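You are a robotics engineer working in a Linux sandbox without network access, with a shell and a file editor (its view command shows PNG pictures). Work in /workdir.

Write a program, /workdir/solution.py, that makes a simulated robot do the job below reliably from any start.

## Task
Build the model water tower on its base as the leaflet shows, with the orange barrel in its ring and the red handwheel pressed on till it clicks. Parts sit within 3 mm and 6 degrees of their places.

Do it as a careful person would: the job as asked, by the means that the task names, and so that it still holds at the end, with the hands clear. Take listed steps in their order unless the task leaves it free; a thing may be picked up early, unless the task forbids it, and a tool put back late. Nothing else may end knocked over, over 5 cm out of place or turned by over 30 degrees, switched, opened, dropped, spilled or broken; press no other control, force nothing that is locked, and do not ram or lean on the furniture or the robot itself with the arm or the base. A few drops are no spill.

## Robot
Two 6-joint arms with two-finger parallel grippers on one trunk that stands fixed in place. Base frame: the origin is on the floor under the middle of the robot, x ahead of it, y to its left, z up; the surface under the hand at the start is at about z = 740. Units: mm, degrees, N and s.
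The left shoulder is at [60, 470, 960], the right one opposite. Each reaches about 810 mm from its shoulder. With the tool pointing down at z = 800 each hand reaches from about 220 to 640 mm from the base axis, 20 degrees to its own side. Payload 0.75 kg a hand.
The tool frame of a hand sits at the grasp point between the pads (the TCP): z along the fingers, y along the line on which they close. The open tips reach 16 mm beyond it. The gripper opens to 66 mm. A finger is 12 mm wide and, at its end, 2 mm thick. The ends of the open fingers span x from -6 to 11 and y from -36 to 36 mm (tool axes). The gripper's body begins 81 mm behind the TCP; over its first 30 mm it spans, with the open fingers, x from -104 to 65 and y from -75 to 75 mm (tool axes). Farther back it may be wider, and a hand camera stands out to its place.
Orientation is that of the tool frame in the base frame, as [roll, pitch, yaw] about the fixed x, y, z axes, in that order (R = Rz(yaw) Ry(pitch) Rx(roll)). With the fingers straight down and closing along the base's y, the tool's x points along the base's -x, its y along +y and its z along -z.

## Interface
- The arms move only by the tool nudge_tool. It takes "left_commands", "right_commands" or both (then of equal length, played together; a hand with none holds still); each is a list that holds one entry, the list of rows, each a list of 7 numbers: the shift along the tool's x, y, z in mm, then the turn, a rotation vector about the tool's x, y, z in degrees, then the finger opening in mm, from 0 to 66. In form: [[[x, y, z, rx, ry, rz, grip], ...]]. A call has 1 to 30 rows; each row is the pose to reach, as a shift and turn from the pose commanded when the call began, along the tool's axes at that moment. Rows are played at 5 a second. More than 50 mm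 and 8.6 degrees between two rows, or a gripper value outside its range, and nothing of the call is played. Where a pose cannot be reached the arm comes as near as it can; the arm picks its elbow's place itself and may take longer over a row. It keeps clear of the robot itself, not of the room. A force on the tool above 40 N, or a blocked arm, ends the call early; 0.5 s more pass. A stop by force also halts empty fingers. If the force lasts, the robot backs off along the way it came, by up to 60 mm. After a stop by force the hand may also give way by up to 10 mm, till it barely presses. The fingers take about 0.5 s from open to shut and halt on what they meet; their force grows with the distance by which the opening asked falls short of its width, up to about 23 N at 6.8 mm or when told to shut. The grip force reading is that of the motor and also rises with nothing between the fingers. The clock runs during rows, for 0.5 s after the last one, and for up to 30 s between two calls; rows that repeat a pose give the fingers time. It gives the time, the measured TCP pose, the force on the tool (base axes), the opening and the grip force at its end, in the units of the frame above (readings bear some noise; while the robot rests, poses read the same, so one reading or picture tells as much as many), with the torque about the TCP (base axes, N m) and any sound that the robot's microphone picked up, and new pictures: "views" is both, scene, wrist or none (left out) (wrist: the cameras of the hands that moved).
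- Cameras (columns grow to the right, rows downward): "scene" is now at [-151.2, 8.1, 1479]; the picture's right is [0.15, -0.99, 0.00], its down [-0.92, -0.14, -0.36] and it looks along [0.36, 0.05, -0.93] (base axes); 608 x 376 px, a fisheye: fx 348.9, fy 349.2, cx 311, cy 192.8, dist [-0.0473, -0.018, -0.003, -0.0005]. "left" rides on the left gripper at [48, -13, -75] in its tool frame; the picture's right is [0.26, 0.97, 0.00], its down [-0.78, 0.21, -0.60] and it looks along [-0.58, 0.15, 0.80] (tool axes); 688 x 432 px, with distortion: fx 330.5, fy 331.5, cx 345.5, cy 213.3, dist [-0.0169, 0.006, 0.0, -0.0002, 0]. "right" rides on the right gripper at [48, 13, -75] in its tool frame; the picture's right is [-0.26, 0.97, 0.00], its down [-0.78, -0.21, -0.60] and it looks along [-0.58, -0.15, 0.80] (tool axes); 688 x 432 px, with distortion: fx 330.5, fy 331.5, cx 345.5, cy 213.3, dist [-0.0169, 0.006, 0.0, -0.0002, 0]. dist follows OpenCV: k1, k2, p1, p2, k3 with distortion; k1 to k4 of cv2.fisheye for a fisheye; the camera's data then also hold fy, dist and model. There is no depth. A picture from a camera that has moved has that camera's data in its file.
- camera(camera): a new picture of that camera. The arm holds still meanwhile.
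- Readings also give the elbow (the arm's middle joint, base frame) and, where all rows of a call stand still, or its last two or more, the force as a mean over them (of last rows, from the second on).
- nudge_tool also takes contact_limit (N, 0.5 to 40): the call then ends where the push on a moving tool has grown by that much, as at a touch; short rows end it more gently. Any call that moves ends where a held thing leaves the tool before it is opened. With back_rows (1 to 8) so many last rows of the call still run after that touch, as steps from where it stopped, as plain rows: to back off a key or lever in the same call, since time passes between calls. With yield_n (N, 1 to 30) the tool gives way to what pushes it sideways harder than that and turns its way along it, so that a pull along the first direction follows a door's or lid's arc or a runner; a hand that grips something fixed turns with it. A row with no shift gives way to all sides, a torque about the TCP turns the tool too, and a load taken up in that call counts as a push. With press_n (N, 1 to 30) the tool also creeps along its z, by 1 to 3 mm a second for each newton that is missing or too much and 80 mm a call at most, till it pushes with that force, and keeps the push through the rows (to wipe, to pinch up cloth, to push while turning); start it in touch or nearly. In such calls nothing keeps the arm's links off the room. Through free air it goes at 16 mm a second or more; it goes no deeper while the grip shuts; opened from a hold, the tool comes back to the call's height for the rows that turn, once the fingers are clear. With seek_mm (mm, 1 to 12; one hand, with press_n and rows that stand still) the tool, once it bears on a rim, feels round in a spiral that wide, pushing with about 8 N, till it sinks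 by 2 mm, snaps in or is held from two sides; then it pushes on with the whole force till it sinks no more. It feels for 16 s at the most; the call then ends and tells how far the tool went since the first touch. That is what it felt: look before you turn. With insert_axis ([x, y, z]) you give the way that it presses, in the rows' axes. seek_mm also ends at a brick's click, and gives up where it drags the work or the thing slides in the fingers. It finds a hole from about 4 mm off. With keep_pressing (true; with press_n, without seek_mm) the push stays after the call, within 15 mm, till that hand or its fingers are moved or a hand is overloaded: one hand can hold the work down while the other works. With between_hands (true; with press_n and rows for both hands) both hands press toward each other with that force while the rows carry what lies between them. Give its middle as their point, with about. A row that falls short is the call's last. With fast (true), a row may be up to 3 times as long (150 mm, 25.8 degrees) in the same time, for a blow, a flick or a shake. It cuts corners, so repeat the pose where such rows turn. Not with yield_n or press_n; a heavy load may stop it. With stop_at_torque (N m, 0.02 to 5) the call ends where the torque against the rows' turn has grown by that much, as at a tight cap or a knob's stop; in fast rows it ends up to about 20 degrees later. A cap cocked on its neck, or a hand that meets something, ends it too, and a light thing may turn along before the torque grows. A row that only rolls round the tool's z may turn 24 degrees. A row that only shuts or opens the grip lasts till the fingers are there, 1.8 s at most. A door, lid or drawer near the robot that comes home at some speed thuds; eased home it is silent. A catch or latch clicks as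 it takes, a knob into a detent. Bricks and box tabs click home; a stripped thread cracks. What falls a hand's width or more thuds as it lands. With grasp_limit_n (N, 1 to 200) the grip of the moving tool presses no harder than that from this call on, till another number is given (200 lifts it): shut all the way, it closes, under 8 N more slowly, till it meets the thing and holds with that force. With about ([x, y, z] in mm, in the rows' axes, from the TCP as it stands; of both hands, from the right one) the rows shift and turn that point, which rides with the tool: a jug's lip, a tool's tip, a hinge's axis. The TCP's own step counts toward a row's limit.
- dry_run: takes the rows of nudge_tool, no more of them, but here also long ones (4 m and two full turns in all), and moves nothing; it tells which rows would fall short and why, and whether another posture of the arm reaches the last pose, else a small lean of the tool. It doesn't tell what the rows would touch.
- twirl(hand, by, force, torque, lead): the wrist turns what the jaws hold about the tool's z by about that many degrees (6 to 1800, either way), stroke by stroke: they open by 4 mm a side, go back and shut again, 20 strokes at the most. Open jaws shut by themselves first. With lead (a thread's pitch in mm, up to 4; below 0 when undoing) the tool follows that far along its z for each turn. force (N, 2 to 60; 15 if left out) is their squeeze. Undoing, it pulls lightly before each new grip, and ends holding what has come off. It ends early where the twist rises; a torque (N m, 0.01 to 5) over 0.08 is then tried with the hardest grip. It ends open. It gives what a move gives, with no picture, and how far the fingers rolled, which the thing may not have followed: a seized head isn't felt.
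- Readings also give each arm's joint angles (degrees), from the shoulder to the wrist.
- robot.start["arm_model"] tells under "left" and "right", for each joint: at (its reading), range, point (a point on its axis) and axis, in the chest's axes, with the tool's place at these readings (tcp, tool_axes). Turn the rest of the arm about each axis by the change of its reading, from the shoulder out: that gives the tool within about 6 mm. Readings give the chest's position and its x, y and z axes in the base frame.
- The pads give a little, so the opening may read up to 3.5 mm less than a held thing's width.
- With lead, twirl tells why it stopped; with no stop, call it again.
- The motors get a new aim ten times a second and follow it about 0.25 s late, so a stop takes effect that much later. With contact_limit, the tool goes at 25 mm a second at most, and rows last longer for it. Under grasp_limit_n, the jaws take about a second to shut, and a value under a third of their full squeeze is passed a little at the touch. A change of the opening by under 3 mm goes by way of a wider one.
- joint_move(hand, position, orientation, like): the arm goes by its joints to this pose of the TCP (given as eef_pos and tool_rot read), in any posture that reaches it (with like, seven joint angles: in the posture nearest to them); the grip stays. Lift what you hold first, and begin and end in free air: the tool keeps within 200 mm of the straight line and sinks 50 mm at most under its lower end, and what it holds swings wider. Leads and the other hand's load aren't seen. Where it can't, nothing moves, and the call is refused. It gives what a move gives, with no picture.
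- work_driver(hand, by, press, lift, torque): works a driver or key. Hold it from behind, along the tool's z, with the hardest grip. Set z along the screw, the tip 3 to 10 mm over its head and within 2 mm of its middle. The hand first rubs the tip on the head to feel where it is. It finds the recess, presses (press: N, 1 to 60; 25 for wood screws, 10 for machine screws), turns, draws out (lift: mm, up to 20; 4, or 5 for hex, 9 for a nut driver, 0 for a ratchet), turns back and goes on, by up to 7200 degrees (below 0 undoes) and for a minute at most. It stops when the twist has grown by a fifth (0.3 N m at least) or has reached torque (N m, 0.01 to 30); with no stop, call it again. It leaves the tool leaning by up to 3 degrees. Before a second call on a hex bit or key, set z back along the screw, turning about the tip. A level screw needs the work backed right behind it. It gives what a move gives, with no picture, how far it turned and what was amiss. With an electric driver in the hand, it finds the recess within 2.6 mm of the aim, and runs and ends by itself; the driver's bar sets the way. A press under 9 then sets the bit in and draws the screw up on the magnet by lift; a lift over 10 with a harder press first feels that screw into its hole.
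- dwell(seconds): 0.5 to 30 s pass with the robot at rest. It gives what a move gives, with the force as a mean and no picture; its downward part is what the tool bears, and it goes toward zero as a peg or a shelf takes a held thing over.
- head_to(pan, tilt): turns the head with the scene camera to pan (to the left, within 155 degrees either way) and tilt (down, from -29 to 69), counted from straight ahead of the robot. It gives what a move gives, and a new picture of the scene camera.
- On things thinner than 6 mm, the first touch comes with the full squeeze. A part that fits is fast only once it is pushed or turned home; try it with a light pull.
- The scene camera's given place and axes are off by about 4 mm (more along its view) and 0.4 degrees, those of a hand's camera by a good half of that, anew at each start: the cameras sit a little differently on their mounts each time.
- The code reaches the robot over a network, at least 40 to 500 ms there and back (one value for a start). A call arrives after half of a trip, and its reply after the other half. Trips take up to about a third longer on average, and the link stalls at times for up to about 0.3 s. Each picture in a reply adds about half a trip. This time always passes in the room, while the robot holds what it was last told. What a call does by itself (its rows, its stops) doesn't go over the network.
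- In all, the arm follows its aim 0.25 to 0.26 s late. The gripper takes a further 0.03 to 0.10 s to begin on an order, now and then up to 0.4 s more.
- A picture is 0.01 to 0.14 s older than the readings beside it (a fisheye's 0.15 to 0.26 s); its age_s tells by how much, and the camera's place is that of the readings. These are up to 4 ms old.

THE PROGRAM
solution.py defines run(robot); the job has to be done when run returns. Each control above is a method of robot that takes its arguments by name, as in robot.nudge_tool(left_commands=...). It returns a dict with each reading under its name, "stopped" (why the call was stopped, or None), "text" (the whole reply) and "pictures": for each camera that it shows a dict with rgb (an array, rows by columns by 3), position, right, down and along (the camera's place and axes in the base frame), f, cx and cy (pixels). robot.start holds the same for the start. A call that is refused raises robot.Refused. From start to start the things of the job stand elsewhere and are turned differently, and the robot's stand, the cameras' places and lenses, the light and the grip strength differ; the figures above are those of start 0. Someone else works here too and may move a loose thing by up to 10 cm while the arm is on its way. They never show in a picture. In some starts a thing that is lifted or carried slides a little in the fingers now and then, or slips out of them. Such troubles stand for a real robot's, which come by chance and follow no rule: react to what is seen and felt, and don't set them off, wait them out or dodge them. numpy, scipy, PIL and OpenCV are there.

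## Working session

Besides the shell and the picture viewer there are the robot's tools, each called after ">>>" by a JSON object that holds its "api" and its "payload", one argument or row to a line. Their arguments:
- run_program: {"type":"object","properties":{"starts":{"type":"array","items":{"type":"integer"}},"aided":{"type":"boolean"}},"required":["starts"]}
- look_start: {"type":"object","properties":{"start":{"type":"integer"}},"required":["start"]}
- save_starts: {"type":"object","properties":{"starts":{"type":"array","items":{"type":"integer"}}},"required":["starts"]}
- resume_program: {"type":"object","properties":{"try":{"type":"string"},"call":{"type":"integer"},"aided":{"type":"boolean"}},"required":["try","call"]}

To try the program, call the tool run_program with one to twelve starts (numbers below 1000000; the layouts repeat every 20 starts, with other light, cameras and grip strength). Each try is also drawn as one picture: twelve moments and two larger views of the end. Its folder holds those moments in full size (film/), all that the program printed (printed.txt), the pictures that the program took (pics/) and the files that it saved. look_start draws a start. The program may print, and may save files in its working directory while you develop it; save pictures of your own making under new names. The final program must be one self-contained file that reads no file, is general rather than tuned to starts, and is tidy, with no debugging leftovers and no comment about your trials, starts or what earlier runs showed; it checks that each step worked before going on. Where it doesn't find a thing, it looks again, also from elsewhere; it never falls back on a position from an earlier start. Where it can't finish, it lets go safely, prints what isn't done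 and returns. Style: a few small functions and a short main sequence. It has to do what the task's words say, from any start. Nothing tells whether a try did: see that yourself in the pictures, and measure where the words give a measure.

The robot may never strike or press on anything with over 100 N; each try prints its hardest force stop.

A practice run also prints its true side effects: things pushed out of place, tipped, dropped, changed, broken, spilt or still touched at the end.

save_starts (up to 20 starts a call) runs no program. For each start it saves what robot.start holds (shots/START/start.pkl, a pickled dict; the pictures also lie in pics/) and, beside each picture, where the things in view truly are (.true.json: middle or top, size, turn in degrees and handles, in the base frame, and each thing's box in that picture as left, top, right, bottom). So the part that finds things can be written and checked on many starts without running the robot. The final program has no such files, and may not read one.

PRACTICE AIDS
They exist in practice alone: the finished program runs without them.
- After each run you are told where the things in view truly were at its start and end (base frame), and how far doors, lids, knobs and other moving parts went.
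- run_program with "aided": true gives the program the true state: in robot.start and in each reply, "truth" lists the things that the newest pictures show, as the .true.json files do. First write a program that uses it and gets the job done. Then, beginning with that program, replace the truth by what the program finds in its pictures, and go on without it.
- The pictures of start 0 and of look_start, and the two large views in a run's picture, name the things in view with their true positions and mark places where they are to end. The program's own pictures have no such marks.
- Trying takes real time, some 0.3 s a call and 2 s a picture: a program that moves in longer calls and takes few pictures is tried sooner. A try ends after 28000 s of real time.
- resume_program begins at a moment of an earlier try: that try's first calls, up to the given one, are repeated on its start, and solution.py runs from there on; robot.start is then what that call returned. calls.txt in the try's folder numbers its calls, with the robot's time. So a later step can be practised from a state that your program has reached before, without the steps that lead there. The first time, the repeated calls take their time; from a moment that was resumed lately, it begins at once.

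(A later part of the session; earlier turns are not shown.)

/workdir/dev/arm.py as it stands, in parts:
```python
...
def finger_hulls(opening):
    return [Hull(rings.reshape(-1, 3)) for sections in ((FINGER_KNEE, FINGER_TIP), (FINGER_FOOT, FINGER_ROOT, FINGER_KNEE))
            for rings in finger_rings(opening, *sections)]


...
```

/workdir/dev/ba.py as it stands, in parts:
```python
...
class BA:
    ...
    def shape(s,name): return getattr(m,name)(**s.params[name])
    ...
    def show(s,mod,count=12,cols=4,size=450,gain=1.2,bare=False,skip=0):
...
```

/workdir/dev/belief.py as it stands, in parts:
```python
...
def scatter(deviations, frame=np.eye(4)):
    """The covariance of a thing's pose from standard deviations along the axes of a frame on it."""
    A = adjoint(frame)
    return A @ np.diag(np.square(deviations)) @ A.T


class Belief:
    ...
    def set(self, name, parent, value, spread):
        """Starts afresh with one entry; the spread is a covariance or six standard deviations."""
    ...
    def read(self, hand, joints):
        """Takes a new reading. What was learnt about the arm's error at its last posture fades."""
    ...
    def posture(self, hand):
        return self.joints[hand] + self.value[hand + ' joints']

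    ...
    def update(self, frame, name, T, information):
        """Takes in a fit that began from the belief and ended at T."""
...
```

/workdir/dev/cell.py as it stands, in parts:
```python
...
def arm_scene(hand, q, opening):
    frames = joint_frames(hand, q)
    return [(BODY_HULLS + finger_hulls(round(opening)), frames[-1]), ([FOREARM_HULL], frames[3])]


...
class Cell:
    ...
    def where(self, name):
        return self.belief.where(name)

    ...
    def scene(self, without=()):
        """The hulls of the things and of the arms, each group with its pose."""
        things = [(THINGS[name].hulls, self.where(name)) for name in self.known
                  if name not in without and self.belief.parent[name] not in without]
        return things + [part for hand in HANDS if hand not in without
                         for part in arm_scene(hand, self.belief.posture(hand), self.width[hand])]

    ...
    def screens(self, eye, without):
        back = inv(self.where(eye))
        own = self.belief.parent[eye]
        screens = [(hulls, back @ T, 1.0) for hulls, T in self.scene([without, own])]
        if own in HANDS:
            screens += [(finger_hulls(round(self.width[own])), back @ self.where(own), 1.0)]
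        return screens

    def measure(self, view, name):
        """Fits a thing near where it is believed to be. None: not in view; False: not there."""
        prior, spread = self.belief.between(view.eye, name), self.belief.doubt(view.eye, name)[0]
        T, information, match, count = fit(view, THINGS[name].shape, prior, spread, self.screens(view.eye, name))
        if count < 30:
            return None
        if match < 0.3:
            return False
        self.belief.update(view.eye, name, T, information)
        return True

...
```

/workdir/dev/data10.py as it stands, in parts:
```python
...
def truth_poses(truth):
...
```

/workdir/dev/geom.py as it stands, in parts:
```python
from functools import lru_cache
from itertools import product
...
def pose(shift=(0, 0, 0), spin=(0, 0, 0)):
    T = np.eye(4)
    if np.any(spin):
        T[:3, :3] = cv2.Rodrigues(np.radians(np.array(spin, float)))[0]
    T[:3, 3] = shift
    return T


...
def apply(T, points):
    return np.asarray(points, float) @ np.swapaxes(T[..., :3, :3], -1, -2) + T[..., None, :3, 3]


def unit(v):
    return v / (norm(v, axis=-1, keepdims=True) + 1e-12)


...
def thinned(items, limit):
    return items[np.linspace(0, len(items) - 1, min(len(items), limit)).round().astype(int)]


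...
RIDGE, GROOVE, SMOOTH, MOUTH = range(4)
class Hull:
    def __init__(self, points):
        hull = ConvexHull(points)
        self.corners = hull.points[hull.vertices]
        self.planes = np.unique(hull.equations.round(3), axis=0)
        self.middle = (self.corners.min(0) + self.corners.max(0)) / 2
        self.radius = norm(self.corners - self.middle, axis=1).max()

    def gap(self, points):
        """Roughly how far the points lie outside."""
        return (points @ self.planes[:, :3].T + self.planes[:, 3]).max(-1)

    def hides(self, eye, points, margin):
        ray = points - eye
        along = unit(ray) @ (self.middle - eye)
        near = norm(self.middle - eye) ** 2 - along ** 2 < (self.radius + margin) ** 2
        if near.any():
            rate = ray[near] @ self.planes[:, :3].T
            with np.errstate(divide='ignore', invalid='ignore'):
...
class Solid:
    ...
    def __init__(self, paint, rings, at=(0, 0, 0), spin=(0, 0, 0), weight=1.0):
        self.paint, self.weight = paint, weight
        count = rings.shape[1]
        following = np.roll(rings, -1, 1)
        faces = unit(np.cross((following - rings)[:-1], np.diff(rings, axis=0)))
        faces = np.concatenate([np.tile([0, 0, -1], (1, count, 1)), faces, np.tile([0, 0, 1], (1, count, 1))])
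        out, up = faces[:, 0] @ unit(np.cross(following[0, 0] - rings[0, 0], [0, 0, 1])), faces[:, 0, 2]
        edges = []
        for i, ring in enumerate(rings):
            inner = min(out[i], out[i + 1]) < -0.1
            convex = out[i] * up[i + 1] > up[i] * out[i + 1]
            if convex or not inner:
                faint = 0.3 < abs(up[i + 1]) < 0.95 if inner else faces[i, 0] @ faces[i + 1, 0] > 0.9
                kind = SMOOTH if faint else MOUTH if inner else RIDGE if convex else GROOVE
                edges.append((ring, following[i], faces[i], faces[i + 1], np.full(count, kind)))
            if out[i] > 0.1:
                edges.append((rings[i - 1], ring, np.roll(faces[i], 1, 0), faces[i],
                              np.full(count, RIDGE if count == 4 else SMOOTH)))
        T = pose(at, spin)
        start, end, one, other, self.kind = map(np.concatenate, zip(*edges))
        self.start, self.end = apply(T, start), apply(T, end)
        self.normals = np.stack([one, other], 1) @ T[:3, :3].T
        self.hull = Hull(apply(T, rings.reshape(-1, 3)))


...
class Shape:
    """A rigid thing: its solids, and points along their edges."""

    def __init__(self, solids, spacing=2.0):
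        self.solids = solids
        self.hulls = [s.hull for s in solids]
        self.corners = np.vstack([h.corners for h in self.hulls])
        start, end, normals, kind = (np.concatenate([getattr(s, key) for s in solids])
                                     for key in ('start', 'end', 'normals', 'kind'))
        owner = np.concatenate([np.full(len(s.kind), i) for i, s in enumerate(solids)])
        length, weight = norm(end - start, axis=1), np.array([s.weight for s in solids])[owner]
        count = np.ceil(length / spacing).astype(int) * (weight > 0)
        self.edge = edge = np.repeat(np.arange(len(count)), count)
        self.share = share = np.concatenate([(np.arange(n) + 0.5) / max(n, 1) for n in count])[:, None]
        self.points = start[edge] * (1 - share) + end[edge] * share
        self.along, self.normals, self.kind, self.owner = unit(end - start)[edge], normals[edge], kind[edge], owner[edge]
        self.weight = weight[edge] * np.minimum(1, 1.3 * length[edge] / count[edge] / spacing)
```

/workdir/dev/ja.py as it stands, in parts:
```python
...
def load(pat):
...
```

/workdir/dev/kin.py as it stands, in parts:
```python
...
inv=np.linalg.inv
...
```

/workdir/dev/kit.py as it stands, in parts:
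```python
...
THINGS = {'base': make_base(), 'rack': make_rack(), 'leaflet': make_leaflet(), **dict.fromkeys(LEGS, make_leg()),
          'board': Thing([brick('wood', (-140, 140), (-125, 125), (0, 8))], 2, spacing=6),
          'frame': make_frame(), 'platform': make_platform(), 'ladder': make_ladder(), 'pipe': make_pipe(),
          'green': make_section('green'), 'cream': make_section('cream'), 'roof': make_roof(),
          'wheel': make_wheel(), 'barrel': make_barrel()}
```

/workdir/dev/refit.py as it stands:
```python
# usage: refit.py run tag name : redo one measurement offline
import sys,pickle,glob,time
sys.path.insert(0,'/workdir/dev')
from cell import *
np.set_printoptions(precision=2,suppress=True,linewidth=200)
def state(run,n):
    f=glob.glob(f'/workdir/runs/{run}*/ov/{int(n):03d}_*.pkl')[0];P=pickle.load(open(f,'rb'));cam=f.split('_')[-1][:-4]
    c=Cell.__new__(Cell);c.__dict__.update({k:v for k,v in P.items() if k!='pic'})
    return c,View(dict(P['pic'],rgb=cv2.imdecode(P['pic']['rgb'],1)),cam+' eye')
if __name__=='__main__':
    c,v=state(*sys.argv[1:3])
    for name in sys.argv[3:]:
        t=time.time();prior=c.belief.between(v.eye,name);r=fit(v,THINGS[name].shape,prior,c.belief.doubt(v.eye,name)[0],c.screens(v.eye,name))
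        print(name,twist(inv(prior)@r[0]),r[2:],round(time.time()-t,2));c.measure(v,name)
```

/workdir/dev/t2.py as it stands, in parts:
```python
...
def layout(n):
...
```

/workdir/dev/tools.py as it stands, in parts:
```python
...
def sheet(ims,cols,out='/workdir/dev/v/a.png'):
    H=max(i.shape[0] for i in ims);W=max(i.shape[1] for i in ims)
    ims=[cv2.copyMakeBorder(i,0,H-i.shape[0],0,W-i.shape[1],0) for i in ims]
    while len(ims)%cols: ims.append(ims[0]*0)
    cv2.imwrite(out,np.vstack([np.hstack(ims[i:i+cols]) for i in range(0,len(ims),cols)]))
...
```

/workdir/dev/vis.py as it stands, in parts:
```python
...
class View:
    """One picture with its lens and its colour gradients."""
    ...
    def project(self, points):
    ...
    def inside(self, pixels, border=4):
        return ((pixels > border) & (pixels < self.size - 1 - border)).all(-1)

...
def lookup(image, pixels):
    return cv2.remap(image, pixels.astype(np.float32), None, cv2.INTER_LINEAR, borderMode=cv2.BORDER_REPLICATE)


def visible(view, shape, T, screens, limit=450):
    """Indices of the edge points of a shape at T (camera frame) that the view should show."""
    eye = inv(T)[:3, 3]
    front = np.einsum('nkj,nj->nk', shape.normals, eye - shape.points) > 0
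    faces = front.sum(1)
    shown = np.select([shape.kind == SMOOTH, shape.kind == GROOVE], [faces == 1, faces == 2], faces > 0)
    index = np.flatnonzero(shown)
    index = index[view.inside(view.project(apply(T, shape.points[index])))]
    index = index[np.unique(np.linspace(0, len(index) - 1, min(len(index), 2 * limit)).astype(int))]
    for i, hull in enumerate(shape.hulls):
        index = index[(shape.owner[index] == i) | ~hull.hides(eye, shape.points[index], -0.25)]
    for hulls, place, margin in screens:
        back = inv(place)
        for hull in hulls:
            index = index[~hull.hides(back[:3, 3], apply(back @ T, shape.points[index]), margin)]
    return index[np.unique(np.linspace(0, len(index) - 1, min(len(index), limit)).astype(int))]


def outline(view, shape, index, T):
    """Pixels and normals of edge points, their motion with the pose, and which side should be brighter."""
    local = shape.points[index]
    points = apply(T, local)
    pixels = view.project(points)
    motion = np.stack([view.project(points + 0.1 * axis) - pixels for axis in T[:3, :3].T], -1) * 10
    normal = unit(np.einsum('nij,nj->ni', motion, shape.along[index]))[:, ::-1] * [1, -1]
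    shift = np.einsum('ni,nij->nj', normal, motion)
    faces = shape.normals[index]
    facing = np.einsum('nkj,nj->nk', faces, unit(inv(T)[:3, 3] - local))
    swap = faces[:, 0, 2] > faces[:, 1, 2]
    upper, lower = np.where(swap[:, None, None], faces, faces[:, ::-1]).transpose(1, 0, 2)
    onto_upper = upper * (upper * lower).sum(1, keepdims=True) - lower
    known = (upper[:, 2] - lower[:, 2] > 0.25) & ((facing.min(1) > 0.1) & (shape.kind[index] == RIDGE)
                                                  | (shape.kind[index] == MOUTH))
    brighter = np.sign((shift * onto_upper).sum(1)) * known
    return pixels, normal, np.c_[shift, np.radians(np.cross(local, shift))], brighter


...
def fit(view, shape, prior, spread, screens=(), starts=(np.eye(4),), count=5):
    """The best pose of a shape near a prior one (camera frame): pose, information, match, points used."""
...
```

View /workdir/dev/v/a.png

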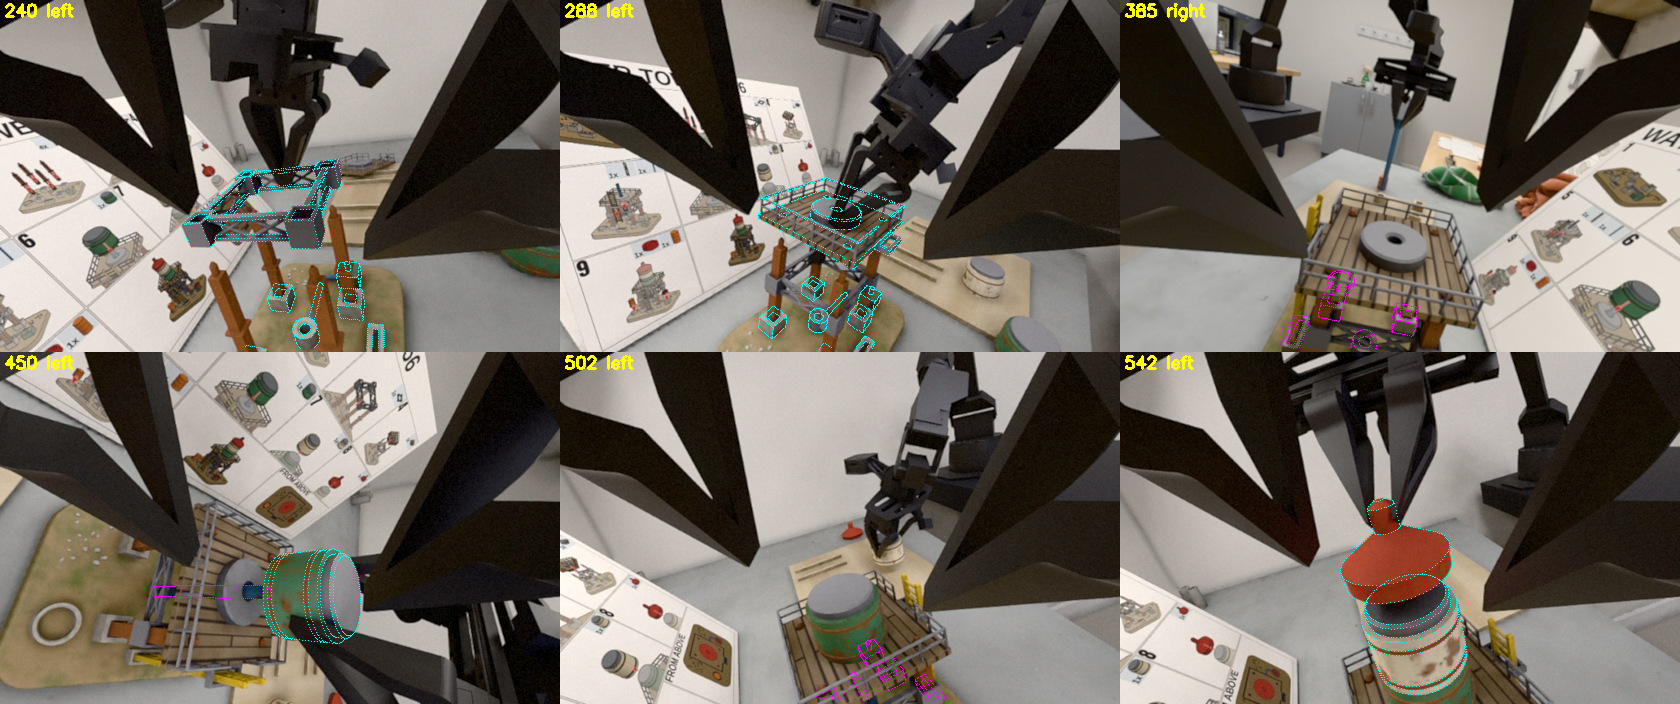

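```bash
cd /workdir/dev; cat > handov.py <<'EOF'
from refit import *
from tools import sheet
ims=[]
for tag in sys.argv[1:]:
    run,n=tag.split(':');c,v=state(run,n);h=OTHER[v.eye.split()[0]];z=1.25
    im=cv2.resize(v.rgb[:,:,::-1],None,fx=z,fy=z,interpolation=cv2.INTER_CUBIC);im=np.clip(255*(im/255.)**.55,0,255).astype(np.uint8)
    cols=[(0,255,255),(255,255,0),(0,255,0),(255,0,255),(0,128,255),(255,128,0)]
    for hulls,T in arm_scene(h,c.belief.posture(h),c.width[h]):
        for k,H in enumerate(hulls):
            P=apply(inv(c.where(v.eye))@T,H.corners);on=abs(H.corners@H.planes[:,:3].T+H.planes[:,3])<.3
            for i in range(len(P)):
                for j in range(i):
                    if (on[i]&on[j]).sum()>=2 and min(P[i,2],P[j,2])>20:
                        px=v.project(np.linspace(P[i],P[j],6));cv2.polylines(im,[((px+.5)*z*16-8).astype(np.int32)],False,cols[k%6] if k<len(BODY_HULLS) else (255,255,255),1,cv2.LINE_AA,4)
    p=v.project(apply(inv(c.where(v.eye))@c.where(h),[[0,0,-90]]))[0]*z;x=int(np.clip(p[0]-270,0,im.shape[1]-540));ims.append(im[::-1,::-1][:,im.shape[1]-540-x:im.shape[1]-x].copy())
sheet(ims,3)
EOF
python3 handov.py 014_start16:{240,288,502,385,353,387}
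```

```text
(no output)
```

View /workdir/dev/v/a.png

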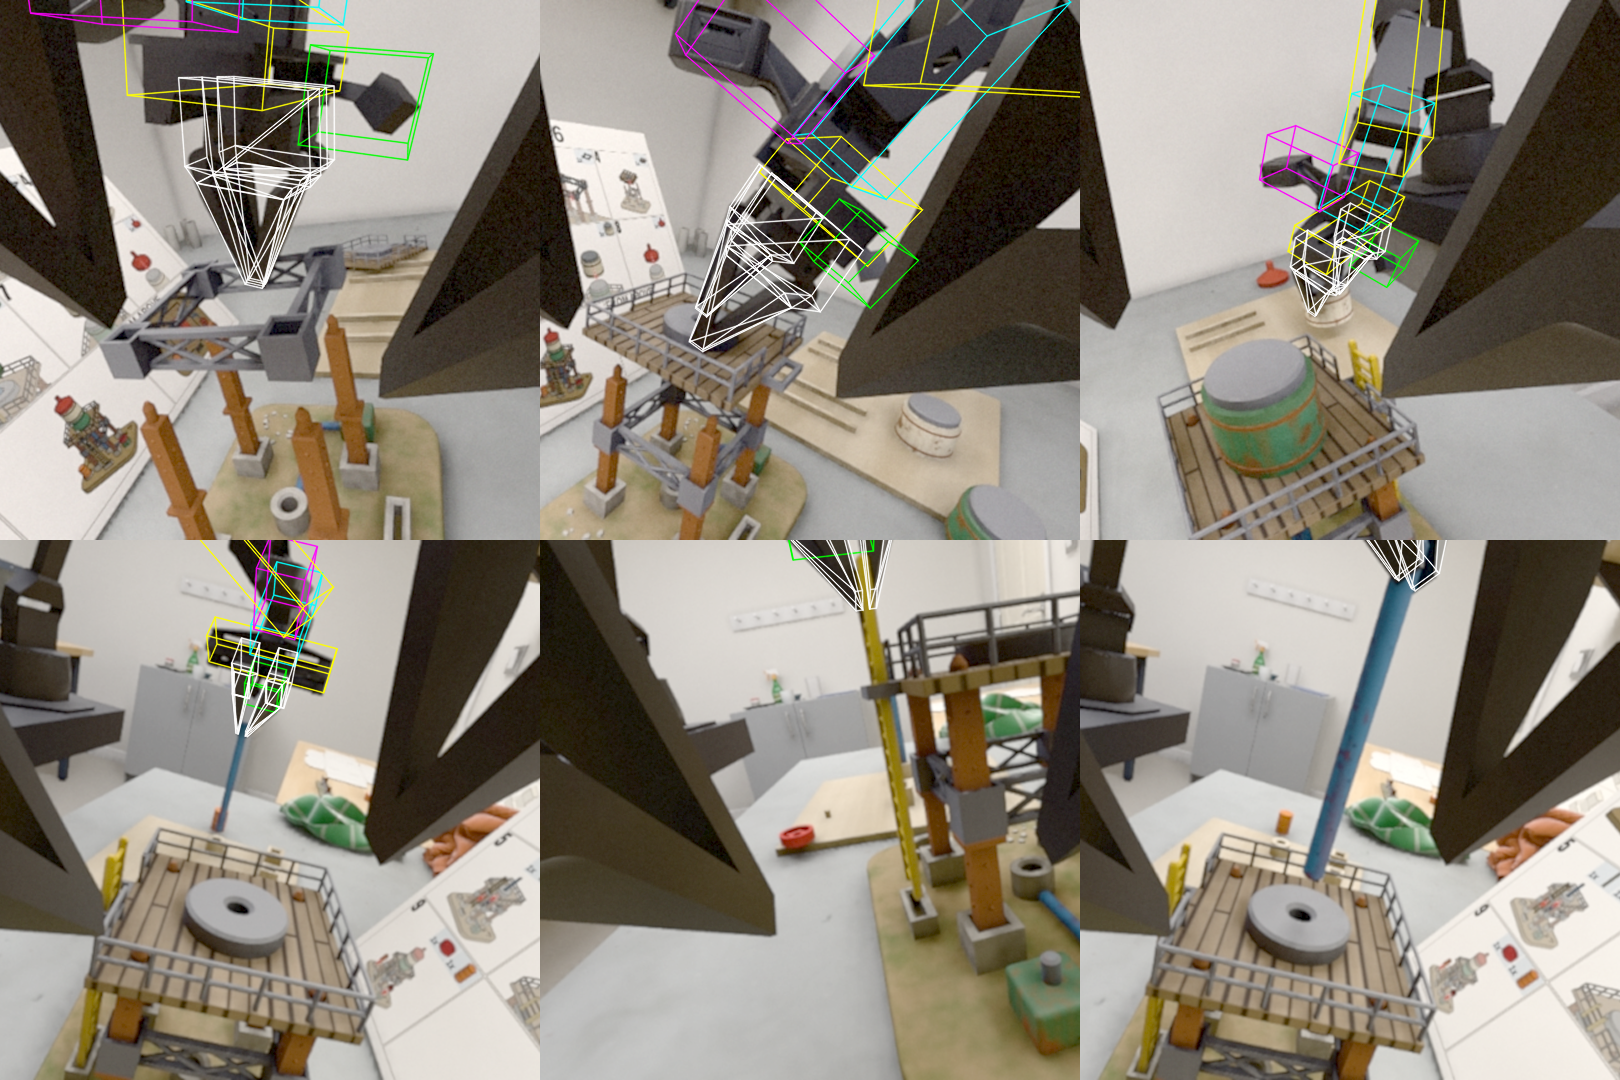

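```bash
cd /workdir/dev; python3 - <<'EOF'
s=open('geom.py').read()
s=s.replace("from functools import lru_cache","from copy import copy\nfrom functools import lru_cache")
s=s.replace('''        self.radius = norm(self.corners - self.middle, axis=1).max()
''','''        self.radius = norm(self.corners - self.middle, axis=1).max()
        self.facets, self.facing = hull.points[hull.simplices], hull.equations[:, :3]

    def patches(self):
        """Points spread over the surface, and its normals there."""
        a, b, c = np.moveaxis(self.facets, 1, 0)
        areas = np.cumsum(norm(np.cross(b - a, c - a), axis=1) / 2)
        count = int(1.5 * np.sqrt(areas[-1]))
        index = np.searchsorted(areas, (np.arange(count) + 0.5) / count * areas[-1])
        shares = np.random.default_rng(0).dirichlet([1.5] * 3, count)
        return np.einsum('nk,nkj->nj', shares, self.facets[index]), self.facing[index]
''')
s=s.replace('''        T = pose(at, spin)
        start, end, one, other, self.kind = map(np.concatenate, zip(*edges))
        self.start, self.end = apply(T, start), apply(T, end)
        self.normals = np.stack([one, other], 1) @ T[:3, :3].T
        self.hull = Hull(apply(T, rings.reshape(-1, 3)))
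''','''        self.start, self.end, one, other, self.kind = map(np.concatenate, zip(*edges))
        self.normals, self.corners = np.stack([one, other], 1), rings.reshape(-1, 3)
        self.move(pose(at, spin))

    def move(self, T):
        self.start, self.end, self.corners = (apply(T, points) for points in (self.start, self.end, self.corners))
        self.normals, self.hull = self.normals @ T[:3, :3].T, Hull(self.corners)
        return self
''')
s=s.replace('"""A rigid thing: its solids, and points along their edges."""','"""A rigid thing: its solids, points along their edges, and patches of their paint."""')
s=s.replace("        self.edge = edge = np.repeat","        edge = np.repeat").replace("        self.share = share = ","        share = ")
s+='''        patches = [hull.patches() for hull in self.hulls]
        points, normals = map(np.concatenate, zip(*patches))
        paints = np.concatenate([[s.paint] * len(p) for s, (p, _) in zip(solids, patches)])
        bare = np.all([hull.gap(points + normals) > 0 for hull in self.hulls], 0)
        self.patches, self.facing, self.paints = points[bare], normals[bare], paints[bare]
'''
open('geom.py','w').write(s)
s=open('cell.py').read()
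s=s.replace('''        screens = [(hulls, back @ T, 1.0) for hulls, T in self.scene([without, own])]
        if own in HANDS:
            screens += [(finger_hulls(round(self.width[own])), back @ self.where(own), 1.0)]
        return screens
''','''        scene = [(THINGS[name].hulls, self.where(name)) for name in self.known if name not in without]
        for hand in HANDS:
            scene += ([(finger_hulls(round(self.width[hand])), self.where(hand))] if hand == own else
                      arm_scene(hand, self.belief.posture(hand), self.width[hand]))
        return [(hulls, back @ T, 0.7) for hulls, T in scene]
''').replace("self.screens(view.eye, name)","self.screens(view.eye, [name])")
open('cell.py','w').write(s)
s=open('vis.py').read()
a=s.index('def visible');b=s.index('def outline')
s=s[:a]+'''def unscreened(points, screens):
    """Which points (camera frame) have none of the screens before them."""
    seen = np.ones(len(points), bool)
    for hulls, place, margin in screens:
        back = inv(place)
        local = apply(back, points)
        for hull in hulls:
            seen[seen] = ~hull.hides(back[:3, 3], local[seen], margin)
    return seen


def visible(view, shape, T, screens, limit=450):
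    """Indices of the edge points of a shape at T (camera frame) that the view should show."""
    eye = inv(T)[:3, 3]
    faces = (np.einsum('nkj,nj->nk', shape.normals, eye - shape.points) > 0).sum(1)
    index = np.flatnonzero(np.select([shape.kind == SMOOTH, shape.kind == GROOVE], [faces == 1, faces == 2], faces > 0))
    index = thinned(index[view.inside(view.project(apply(T, shape.points[index])))], 3 * limit)
    for i, hull in enumerate(shape.hulls):
        index = index[(shape.owner[index] == i) | ~hull.hides(eye, shape.points[index], -0.25)]
    return thinned(index[unscreened(apply(T, shape.points[index]), screens)], limit)


def visible_patches(view, shape, T, screens):
    points = apply(T, shape.patches + 0.3 * shape.facing)
    facing = (shape.facing @ T[:3, :3].T * unit(points)).sum(1) < -0.25
    index = np.flatnonzero(facing & view.inside(view.project(points)))
    return index[unscreened(points[index], [(shape.hulls, T, 0), *screens])]


'''+s[b:]
s=s.replace("cv2.remap(image, pixels.astype(np.float32), None, cv2.INTER_LINEAR, borderMode=cv2.BORDER_REPLICATE)","cv2.remap(image, np.atleast_3d(pixels).astype(np.float32), None, cv2.INTER_LINEAR, borderMode=cv2.BORDER_REPLICATE)") if 0 else s
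open('vis.py','w').write(s)
EOF
cat > ps1.py <<'EOF'
from refit import *
import os
G=np.stack(np.meshgrid(np.arange(230,700,10),np.arange(-560,450,10),[740]),-1).reshape(-1,3)
for run in sys.argv[1:]:
  for cam in HANDS:
    out=[]
    for f in sorted(glob.glob(f'/workdir/runs/{run}/ov/*_{cam}.pkl'))[::4]:
        c,v=state(run,os.path.basename(f)[:3]);P=apply(inv(c.where(v.eye)),G);px=v.project(P);ok=v.inside(px)&unscreened(P,c.screens(v.eye,[]))
        col=v.smooth[px[ok,1].astype(int),px[ok,0].astype(int)]+4
        if ok.sum()<100: continue
        uv=np.log(col[:,[0,2]]/col[:,[1]]);k=(abs(uv).max(1)<.17)&(col[:,1]>50)
        if k.sum()>50: out.append(np.r_[k.sum(),np.median(col[k,1]),100*np.median(uv[k],0)])
    print(run,cam);print(np.array(out).T.round().astype(int))
EOF
OMP_NUM_THREADS=1 python3 ps1.py 014_start16 014_start9
```

```text
014_start16 left
[[770 337 455 351 509 231 212 531 271 282 649 583 201 774 161 115 764 686]
 [123 180 124 118 155 142 181 154 146 119 132 146 114 143 130 124 132 133]
 [  1   1   1   1   1   0   1   1   0   1   1   1   1   1   1   1   1   1]
 [ -2  -1  -2  -2  -1  -1  -1  -1  -2  -3  -2  -1  -2  -2  -3  -2  -2  -2]]
014_start16 right
[[173 408 396 297 575 542 210 222 248 434 534 243 862 507 215 142]
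 [165 168 166 182 181 174 132 148 182 165 158 179 154 126 175 125]
 [  0   0   0   0   0   0   0   0   0   0   0   0   0   0   0   0]
 [ -4  -3  -4  -3  -3  -3  -6  -5  -4  -2  -2  -2  -2  -5  -3  -4]]
014_start9 left
[[247 277 356 355 350 481 237 360 326]
 [147 171 151 132 137 143 117 161 119]
 [  4   4   4   4   4   4   4   4   4]
 [-12 -10 -12 -13 -12 -11 -13 -11 -14]]
014_start9 right
[[224 544 529 315 531 549 901]
 [160 162 165 169 159 167 151]
 [  1   1   1   1   1   1   1]
 [ -4  -4  -4  -3  -4  -3  -3]]
```

```bash
cd /workdir/dev; sed -n 1,30p ba.py; python3 - <<'EOF'
import json
d=json.load(open('/workdir/shots/3/pics/000_scene.json'));print(d)
d=json.load(open('/workdir/runs/010_start3/pics/006_scene.json'));print(d)
EOF
```

```text
from data10 import *
def dpoints(build,params,free):
    S=build(**params);out=[]
    for k in free:
        S2=build(**dict(params,**{k:params[k]+.02}))
        a=np.concatenate([s.start for s in S2.solids]);b=np.concatenate([s.end for s in S2.solids])
        out.append((a[S.edge]*(1-S.share)+b[S.edge]*S.share-S.points)/.02 if len(a)==sum(len(s.start) for s in S.solids) else 0*S.points)
    return S,(np.stack(out,-1) if free else np.zeros(S.points.shape+(0,)))
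class BA:
    """pics: dict key->(entry); inst: dict key->[model, T, T0, spread]; obs: (pickey, instkey)"""
    def __init__(s): s.pics={};s.inst={};s.obs=[];s.params={};s.free={};s.cam_sd=np.array([1.2,1.2,1.2,.3,.3,.3]);s.match={}
    def model(s,name,free=(),**over):
        s.params[name]={**m.defaults(getattr(m,name)),**s.params.get(name,{}),**over};s.params[name]={k:v for k,v in s.params[name].items() if k in m.defaults(getattr(m,name))};s.free[name]=list(free)
    def shape(s,name): return getattr(m,name)(**s.params[name])
    def screens(s,pk,ik,S):
        e=s.pics[pk];return e['screens']+[(S[i[0]].hulls,inv(e['C'])@i[1],.7) for k,i in s.inst.items() if k[0]==ik[0] and k!=ik and i[0] in('leg','pipe','section','barrel','roof')]+[(S['rack'].hulls,inv(e['C'])@s.inst[ik[0],'rack'][1],0.)]*(s.inst[ik][0] in('leg','pipe','ladder'))
    def step(s,w=1.2,only=None,cams=True):
        S={};dP={};slot={};n=0
        for k in s.params: S[k],dP[k]=dpoints(getattr(m,k),s.params[k],s.free[k]);slot[k]=np.arange(n,n+len(s.free[k]));n+=len(s.free[k])
        nP=n
        for k in [*(('p',k) for k in s.pics),*(('i',k) for k in s.inst)]: slot[k]=np.arange(n,n+6);n+=6
        H=np.zeros((n,n));g=np.zeros(n);H[np.arange(nP),np.arange(nP)]=2
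        for k,e in s.pics.items():
            K=np.diag((s.cam_sd if cams else s.cam_sd*1e-3)**-2.);i=slot['p',k];H[np.ix_(i,i)]+=K
            if cams: g[i]-=K@twist(inv(e['C0'])@e['C'])
        for k,(mod,T,T0,sd) in s.inst.items():
            K=np.diag(np.array(sd,float)**-2);i=slot['i',k];H[np.ix_(i,i)]+=K;g[i]-=K@twist(inv(T0)@T)
        for pk,ik in s.obs:
            mod,O=s.inst[ik][:2]
            if only and mod not in only: continue
{'position': [-158.9, -29.4, 1479.0], 'right': [-0.5214, -0.8533, 0.0], 'down': [-0.7953, 0.486, -0.3624], 'along': [0.3092, -0.1889, -0.932], 'f': 348.9, 'cx': 311.0, 'cy': 192.8, 'fy': 349.2, 'dist': [-0.0473, -0.018, -0.003, -0.0005], 'model': 'fisheye', 'age_s': 0.21}
{'position': [-127.3, 0.0, 1504.0], 'right': [0.0008, -1.0, 0.0], 'down': [-0.7426, -0.0006, -0.6698], 'along': [0.6698, 0.0005, -0.7426], 'f': 348.9, 'cx': 311.0, 'cy': 192.8, 'fy': 349.2, 'dist': [-0.0473, -0.018, -0.003, -0.0005], 'model': 'fisheye', 'age_s': 0.208}
```

>>> {"api": "save_starts", "payload": {
  "starts": [20,21,22,23,24,25,26,27,28,29,30,31,32,33,34,35,36,37,38,39]
}}

```text
shots/20: start.pkl, pics/000_scene.true.json, pics/000_right.true.json, pics/000_left.true.json
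shots/21: start.pkl, pics/000_scene.true.json, pics/000_right.true.json, pics/000_left.true.json
shots/22: start.pkl, pics/000_scene.true.json, pics/000_right.true.json, pics/000_left.true.json
shots/23: start.pkl, pics/000_scene.true.json, pics/000_right.true.json, pics/000_left.true.json
shots/24: start.pkl, pics/000_scene.true.json, pics/000_right.true.json, pics/000_left.true.json
shots/25: start.pkl, pics/000_scene.true.json, pics/000_right.true.json, pics/000_left.true.json
shots/26: start.pkl, pics/000_scene.true.json, pics/000_right.true.json, pics/000_left.true.json
shots/27: start.pkl, pics/000_scene.true.json, pics/000_right.true.json, pics/000_left.true.json
shots/28: start.pkl, pics/000_scene.true.json, pics/000_right.true.json, pics/000_left.true.json
shots/29: start.pkl, pics/000_scene.true.json, pics/000_right.true.json, pics/000_left.true.json
shots/30: start.pkl, pics/000_scene.true.json, pics/000_right.true.json, pics/000_left.true.json
shots/31: start.pkl, pics/000_scene.true.json, pics/000_right.true.json, pics/000_left.true.json
shots/32: start.pkl, pics/000_scene.true.json, pics/000_right.true.json, pics/000_left.true.json
shots/33: start.pkl, pics/000_scene.true.json, pics/000_right.true.json, pics/000_left.true.json
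shots/34: start.pkl, pics/000_scene.true.json, pics/000_right.true.json, pics/000_left.true.json
shots/35: start.pkl, pics/000_scene.true.json, pics/000_right.true.json, pics/000_left.true.json
shots/36: start.pkl, pics/000_scene.true.json, pics/000_right.true.json, pics/000_left.true.json
shots/37: start.pkl, pics/000_scene.true.json, pics/000_right.true.json, pics/000_left.true.json
shots/38: start.pkl, pics/000_scene.true.json, pics/000_right.true.json, pics/000_left.true.json
shots/39: start.pkl, pics/000_scene.true.json, pics/000_right.true.json, pics/000_left.true.json
```

```bash
cd /workdir/dev; cat > ps2.py <<'EOF'
from refit import *
import os,json,t2
from data10 import truth_poses
from tools import loadpic
G=np.stack(np.meshgrid(np.arange(230,700,10),np.arange(-560,450,10),[740]),-1).reshape(-1,3)
def feat(col):
    L=np.log(col+4);return np.stack([L[...,0]-L[...,1],L[...,2]-L[...,1],np.log(col.mean(-1)+4)],-1)
def white(v,E,scr=()):
    P=apply(inv(E),G);px=v.project(P);ok=v.inside(px)&(P[:,2]>20)&unscreened(P,scr);F=feat(v.smooth[px[ok,1].astype(int),px[ok,0].astype(int)]);F=F[F[:,2]>4.1]
    w=np.array([0,-.04,5])
    for r in(.17,.1,.06):
        k=norm(F[:,:2]-w[:2],axis=1)<r
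        if k.sum()<40: return None,None
        w=np.median(F[k],0)
    return w,F[k]-w
def camera(p): T=np.eye(4);T[:3]=np.transpose([p['right'],p['down'],p['along'],p['position']]);U,_,V=np.linalg.svd(T[:3,:3]);T[:3,:3]=U@V;return T
S={}
def add(kind,v,w,name,T,scr):
    s=THINGS[name].shape;i=visible_patches(v,s,T,scr)
    if len(i)<5: return
    F=feat(lookup(v.smooth,v.project(apply(T,s.patches[i]))[None])[0])-w
    for p in set(s.paints[i]): S.setdefault((p,name[:3],kind),[]).append(F[s.paints[i]==p])
if __name__=='__main__':
  W=[]
  for n in range(40):
    st=pickle.load(open(f'/workdir/shots/{n}/start.pkl','rb'));P=t2.layout(n%20)
    for cam,p in st['pictures'].items():
        v=View(p);E=camera(p);w,F=white(v,E)
        if w is None: continue
        W.append(w)
        if cam!='scene': continue
        S.setdefault(('table','','s'),[]).append(F)
        tp=truth_poses(json.load(open(f'/workdir/shots/{n}/pics/000_scene.true.json'))['things'])
        for k in P:
            if k=='board' or k in tp and tp[k][1]>8 and k!='barrel' or k not in tp and k not in RACK_PLACES and k!='rack': continue
            scr=[(THINGS[o].hulls,inv(E)@P[o],.5) for o in P if o not in(k,'board')]
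            T,_,m,c=fit(v,THINGS[k].shape,inv(E)@P[k],scatter([5,5,3,1,1,1]),scr)
            if m>.3: add('s',v,w,k,T,scr)
  print('white',np.percentile(W,[0,5,50,95,100],axis=0).T)
  for run in('014_start16','014_start9'):
    for f in sorted(glob.glob(f'/workdir/runs/{run}/ov/*.fit')):
        c,v=state(run,os.path.basename(f)[:3]);w,F=white(v,c.where(v.eye),c.screens(v.eye,[]))
        if w is None: continue
        S.setdefault(('table','','h'),[]).append(F)
        for name,prior,T,r in pickle.load(open(f,'rb')):
            if r: add('h',v,w,name,T,c.screens(v.eye,[name]))
  pickle.dump(S,open('paints.pkl','wb'))
  for k in sorted(S):
    X=np.vstack(S[k]);q=np.percentile(X,[16,50,84],axis=0);print(*k,len(S[k]),q[1],(q[2]-q[0])/2,'between',np.array([np.median(x,0) for x in S[k]]).std(0))
EOF
OMP_NUM_THREADS=1 python3 ps2.py
```

```text
white [[-0.  -0.   0.   0.1  0.1]
 [-0.2 -0.1 -0.1 -0.   0. ]
 [ 4.5  4.7  5.   5.2  5.2]]
blue bas h 81 [-0.3  0.2 -0.8] [0.2 0.2 0.6] between [0.1 0.1 0.4]
blue bas s 40 [ 0.  -0.1 -0.6] [0.  0.1 0.1] between [0.  0.1 0.1]
blue pip h 13 [-0.6  0.4 -1.1] [0.4 0.1 0.6] between [0.3 0.1 0.5]
blue pip s 39 [ 0.  -0.  -0.6] [0.1 0.1 0.3] between [0.  0.  0.1]
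cream cre h 11 [ 0.1 -0.2 -0.2] [0.2 0.2 0.4] between [0.1 0.1 0.4]
cream cre s 32 [ 0.1 -0.2 -0.3] [0.  0.1 0.3] between [0.  0.  0.1]
dark pla h 19 [ 0.3 -0.4 -1.9] [0.2 0.4 1.1] between [0.1 0.2 0.7]
dark pla s 19 [ 0.2 -0.4 -0.9] [0.  0.2 0.1] between [0.  0.1 0.1]
deck pla h 21 [ 0.2 -0.3 -0.8] [0.1 0.2 0.4] between [0.  0.1 0.3]
deck pla s 19 [ 0.2 -0.3 -0.8] [0.  0.1 0.2] between [0.  0.1 0.1]
green bas h 70 [-0.2 -0.5 -1.2] [0.2 0.5 0.6] between [0.1 0.3 0.4]
green bas s 40 [-0.1 -0.4 -0.7] [0.1 0.3 0.4] between [0.  0.1 0.1]
green gre h 14 [-0.2 -0.7 -1.1] [0.5 0.4 0.4] between [0.3 0.2 0.3]
green gre s 30 [-0.1 -0.7 -1.1] [0.1 0.3 0.3] between [0.  0.1 0.1]
ground bas h 94 [ 0.2 -0.4 -0.5] [0.  0.2 0.3] between [0.  0.1 0.2]
ground bas s 40 [ 0.1 -0.4 -0.3] [0.  0.1 0.2] between [0.  0.  0.1]
orange bar s 34 [ 0.5 -0.7 -0.5] [0.2 0.5 0.4] between [0.1 0.2 0.2]
paper lea s 2 [ 0.  -0.   0.2] [0.1 0.2 1. ] between [0.  0.  0.1]
red roo h 9 [ 1.2 -0.6 -0.7] [0.1 0.3 0.3] between [0.  0.  0.1]
red roo s 26 [ 1.  -0.6 -0.8] [0.3 0.3 0.2] between [0.1 0.1 0.1]
red whe h 1 [ 1.5 -0.2 -0.8] [0.4 0.2 0.5] between [0. 0. 0.]
red whe s 26 [ 0.8 -0.1 -0.5] [0.3 0.1 0.2] between [0.1 0.1 0.1]
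rust cre h 11 [ 0.5 -0.5 -0.6] [0.1 0.3 0.4] between [0.1 0.3 0.4]
rust cre s 32 [ 0.1 -0.2 -0.4] [0.  0.1 0.2] between [0.  0.  0.1]
rust gre h 14 [ 0.5 -1.  -1.1] [0.2 0.4 0.4] between [0.1 0.3 0.3]
rust gre s 30 [-0.1 -0.6 -1.1] [0.1 0.2 0.2] between [0.1 0.1 0.1]
rust leg h 84 [ 0.7 -1.3 -1.3] [0.1 0.4 0.4] between [0.  0.2 0.3]
rust leg s 153 [ 0.3 -0.3 -0.7] [0.2 0.3 0.3] between [0.1 0.1 0.3]
steel bas h 53 [-0.  -0.2 -1.4] [0.1 0.3 0.7] between [0.  0.2 0.4]
steel bas s 40 [-0.1 -0.2 -0.6] [0.  0.1 0.1] between [0.  0.1 0.1]
steel cre h 11 [ 0.   0.1 -0.4] [0.  0.  0.3] between [0.  0.  0.3]
steel cre s 32 [ 0.   0.  -0.3] [0.  0.  0.1] between [0.  0.  0.1]
steel fra h 17 [ 0.   0.  -0.9] [0.1 0.2 0.7] between [0.  0.1 0.3]
steel fra s 23 [ 0.1 -0.1 -0.6] [0.  0.1 0.3] between [0.  0.  0.1]
steel gre h 15 [ 0.   0.  -0.2] [0.  0.  0.4] between [0.  0.  0.4]
steel gre s 30 [ 0.   0.  -0.3] [0.  0.1 0.2] between [0.  0.  0.1]
steel pla h 21 [ 0.   0.  -0.4] [0.  0.1 0.5] between [0.  0.  0.3]
steel pla s 19 [ 0.1 -0.1 -0.5] [0.1 0.1 0.3] between [0.  0.1 0.1]
stone bas h 94 [ 0.1 -0.2 -0.9] [0.1 0.3 0.7] between [0.  0.1 0.4]
stone bas s 40 [ 0.1 -0.2 -0.4] [0.  0.1 0.3] between [0.  0.  0.1]
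table  h 203 [0. 0. 0.] [0.  0.  0.1] between [0. 0. 0.]
table  s 40 [0. 0. 0.] [0.  0.  0.2] between [0. 0. 0.]
wood rac h 4 [ 0.1 -0.2 -0.2] [0.1 0.2 0.4] between [0.  0.  0.1]
wood rac s 40 [ 0.1 -0.2 -0. ] [0.  0.1 0.3] between [0.  0.  0.1]
yellow lad h 13 [ 0.3 -1.9 -0.5] [0.  0.7 0.4] between [0.  0.2 0.3]
yellow lad s 28 [ 0.2 -0.6 -0.2] [0.  0.2 0.1] between [0.  0.1 0.1]
```

```bash
cd /workdir/dev; sed -n 30,82p ba.py | grep -n -A14 'def setup' | cut -c1-260; cat > ps3.py <<'EOF'
from ps2 import *
import ps2
B=pickle.load(open('ba7.pkl','rb'));print(type(B),[type(b) for b in B] if not isinstance(B,dict) else B.keys())
EOF
python3 ps3.py
```

```text
29:def setup(f='/workdir/dev/ba.pkl'):
30-    B=BA()
31-    for n in (3,9,13):
32-        D=load10(n)
33-        for i,e in enumerate(D['log']):
34-            if e['h']!='scene' and e['tag']!='start': e['C0']=e['C'];B.pics[n,i]=e;del e['pic']
35-        for k,(T,tl) in D['P'].items():
36-            mod={'green':'section','cream':'section'}.get(k,k.split()[0])
37-            if hasattr(m,mod):
38-                t=.15 if tl==0 and mod not in('leg','pipe','ladder') else tl%90+1
39-                B.inst[n,k]=[mod,T,T,[.5,.5,.3,t,t,.4 if mod in('base','rack','frame','platform','leg','ladder') else 5] if tl<60 else [.5,.5,.5,.3,.5,5]]
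40-                if mod not in B.params: B.model(mod)
41-    if f:
42-        d=pickle.load(open(f,'rb'));B.inst.update(d['inst']);B.obs=d['obs']
43-        for k,v in d['params'].items(): B.params[k]=v;B.model(k)
<class 'dict'> dict_keys(['C', 'inst', 'obs', 'params'])
```

```bash
cd /workdir/dev; cat > ps3.py <<'EOF'
from ps2 import *
import ps2
B=pickle.load(open('ba7.pkl','rb'));S.update(pickle.load(open('paints.pkl','rb')))
logs={n:pickle.load(open(f'/workdir/runs/010_start{n}/log.pkl','rb'))['log'] for n in(3,9,13)}
for (n,i),C in B['C'].items():
    e=logs[n][i];v=View(e['pic']);scr=[(finger_hulls(66),inv(MOUNT[e['h']]),2)];w,F=white(v,C,scr)
    if w is None: continue
    I={k:x[1] for (m,k),x in B['inst'].items() if m==n and k in THINGS and k!='board'}
    for k,T in I.items():
        if ((n,i),(n,k)) in B['obs']: add('h',v,w,k,inv(C)@T,scr+[(THINGS[o].hulls,inv(C)@I[o],.5) for o in I if o!=k])
pickle.dump(S,open('paints2.pkl','wb'))
im=np.full((1000,1000,3),255,np.uint8);f=lambda x:(int(330+x[0]*330),int(180-x[1]*330))
for k in sorted(S):
    if k[0]=='dark' or k[:2] in(('steel','bas'),('rust','cre'),('rust','gre'),('green','bas')): continue
    X=np.vstack(S[k]);q=np.percentile(X,[16,50,84],axis=0);M=np.array([np.median(x,0) for x in S[k]]);d=unit(q[1,:2]);across=X[:,:2]@[-d[1],d[0]]
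    print(*k,len(M),np.array2string(q[1],precision=2),'along',np.array2string(np.percentile(X[:,:2]@d,[10,90]),precision=2),'across %.2f'%(1.48*np.median(abs(across))),'l %.2f'%((q[2,2]-q[0,2])/2))
EOF
OMP_NUM_THREADS=1 python3 ps3.py
```

```text
blue bas h 123 [-0.25  0.24 -0.75] along [0.02 0.68] across 0.11 l 0.59
blue bas s 40 [ 0.02 -0.11 -0.6 ] along [0.02 0.22] across 0.03 l 0.11
blue pip h 42 [-0.42  0.29 -1.06] along [0.04 0.92] across 0.12 l 0.43
blue pip s 39 [ 0.03 -0.01 -0.62] along [-0.21  0.15] across 0.08 l 0.30
cream cre h 22 [ 0.15 -0.28 -0.29] along [0.18 0.94] across 0.05 l 0.49
cream cre s 32 [ 0.12 -0.21 -0.33] along [0.18 0.42] across 0.02 l 0.28
deck pla h 31 [ 0.23 -0.37 -0.8 ] along [0.15 0.75] across 0.06 l 0.40
deck pla s 19 [ 0.2  -0.33 -0.79] along [0.23 0.55] across 0.03 l 0.16
green gre h 24 [-0.21 -0.74 -1.09] along [0.51 1.29] across 0.59 l 0.43
green gre s 30 [-0.14 -0.67 -1.13] along [0.36 1.17] across 0.13 l 0.33
ground bas h 140 [ 0.15 -0.43 -0.44] along [0.28 0.77] across 0.06 l 0.32
ground bas s 40 [ 0.13 -0.36 -0.33] along [0.22 0.51] across 0.03 l 0.17
orange bar h 15 [ 0.68 -1.65 -0.58] along [1.19 2.18] across 0.14 l 0.43
orange bar s 34 [ 0.53 -0.71 -0.5 ] along [0.44 1.61] across 0.14 l 0.40
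paper lea s 2 [ 0.04 -0.02  0.18] along [0.03 0.49] across 0.02 l 0.95
red roo h 21 [ 1.15 -0.71 -0.69] along [1.07 1.7 ] across 0.27 l 0.29
red roo s 26 [ 1.03 -0.56 -0.8 ] along [0.64 1.55] across 0.13 l 0.23
red whe h 17 [ 1.42 -0.4  -0.89] along [1.16 2.04] across 0.18 l 0.53
red whe s 26 [ 0.84 -0.13 -0.55] along [0.42 1.28] across 0.06 l 0.20
rust leg h 228 [ 0.66 -1.31 -1.14] along [0.82 1.83] across 0.14 l 0.32
rust leg s 153 [ 0.32 -0.3  -0.66] along [0.12 0.92] across 0.08 l 0.34
steel cre h 21 [ 0.02  0.04 -0.31] along [-0.01  0.06] across 0.01 l 0.28
steel cre s 32 [ 0.03  0.02 -0.32] along [0.   0.04] across 0.03 l 0.11
steel fra h 32 [ 0.06 -0.03 -0.95] along [-0.01  0.4 ] across 0.08 l 0.72
steel fra s 23 [ 0.1  -0.11 -0.63] along [0.04 0.33] across 0.03 l 0.31
steel gre h 26 [ 0.01  0.04 -0.25] along [-0.03  0.06] across 0.01 l 0.31
steel gre s 30 [ 0.01  0.03 -0.26] along [-0.13  0.05] across 0.01 l 0.17
steel pla h 31 [ 0.03  0.01 -0.4 ] along [0.01 0.07] across 0.05 l 0.42
steel pla s 19 [ 0.08 -0.07 -0.51] along [-0.    0.32] across 0.04 l 0.27
stone bas h 140 [ 0.1  -0.19 -0.73] along [0.07 0.74] across 0.03 l 0.69
stone bas s 40 [ 0.09 -0.18 -0.37] along [0.1  0.43] across 0.02 l 0.29
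table  h 203 [0. 0. 0.] along [0. 0.] across 0.00 l 0.10
table  s 40 [0. 0. 0.] along [0. 0.] across 0.00 l 0.20
wood rac h 51 [ 0.15 -0.25 -0.22] along [0.2  0.74] across 0.02 l 0.45
wood rac s 40 [ 0.13 -0.21 -0.01] along [0.18 0.5 ] across 0.01 l 0.35
yellow lad h 48 [ 0.26 -1.66 -0.53] along [0.63 2.5 ] across 0.09 l 0.26
yellow lad s 28 [ 0.2  -0.57 -0.24] along [0.4 0.9] across 0.03 l 0.14
```

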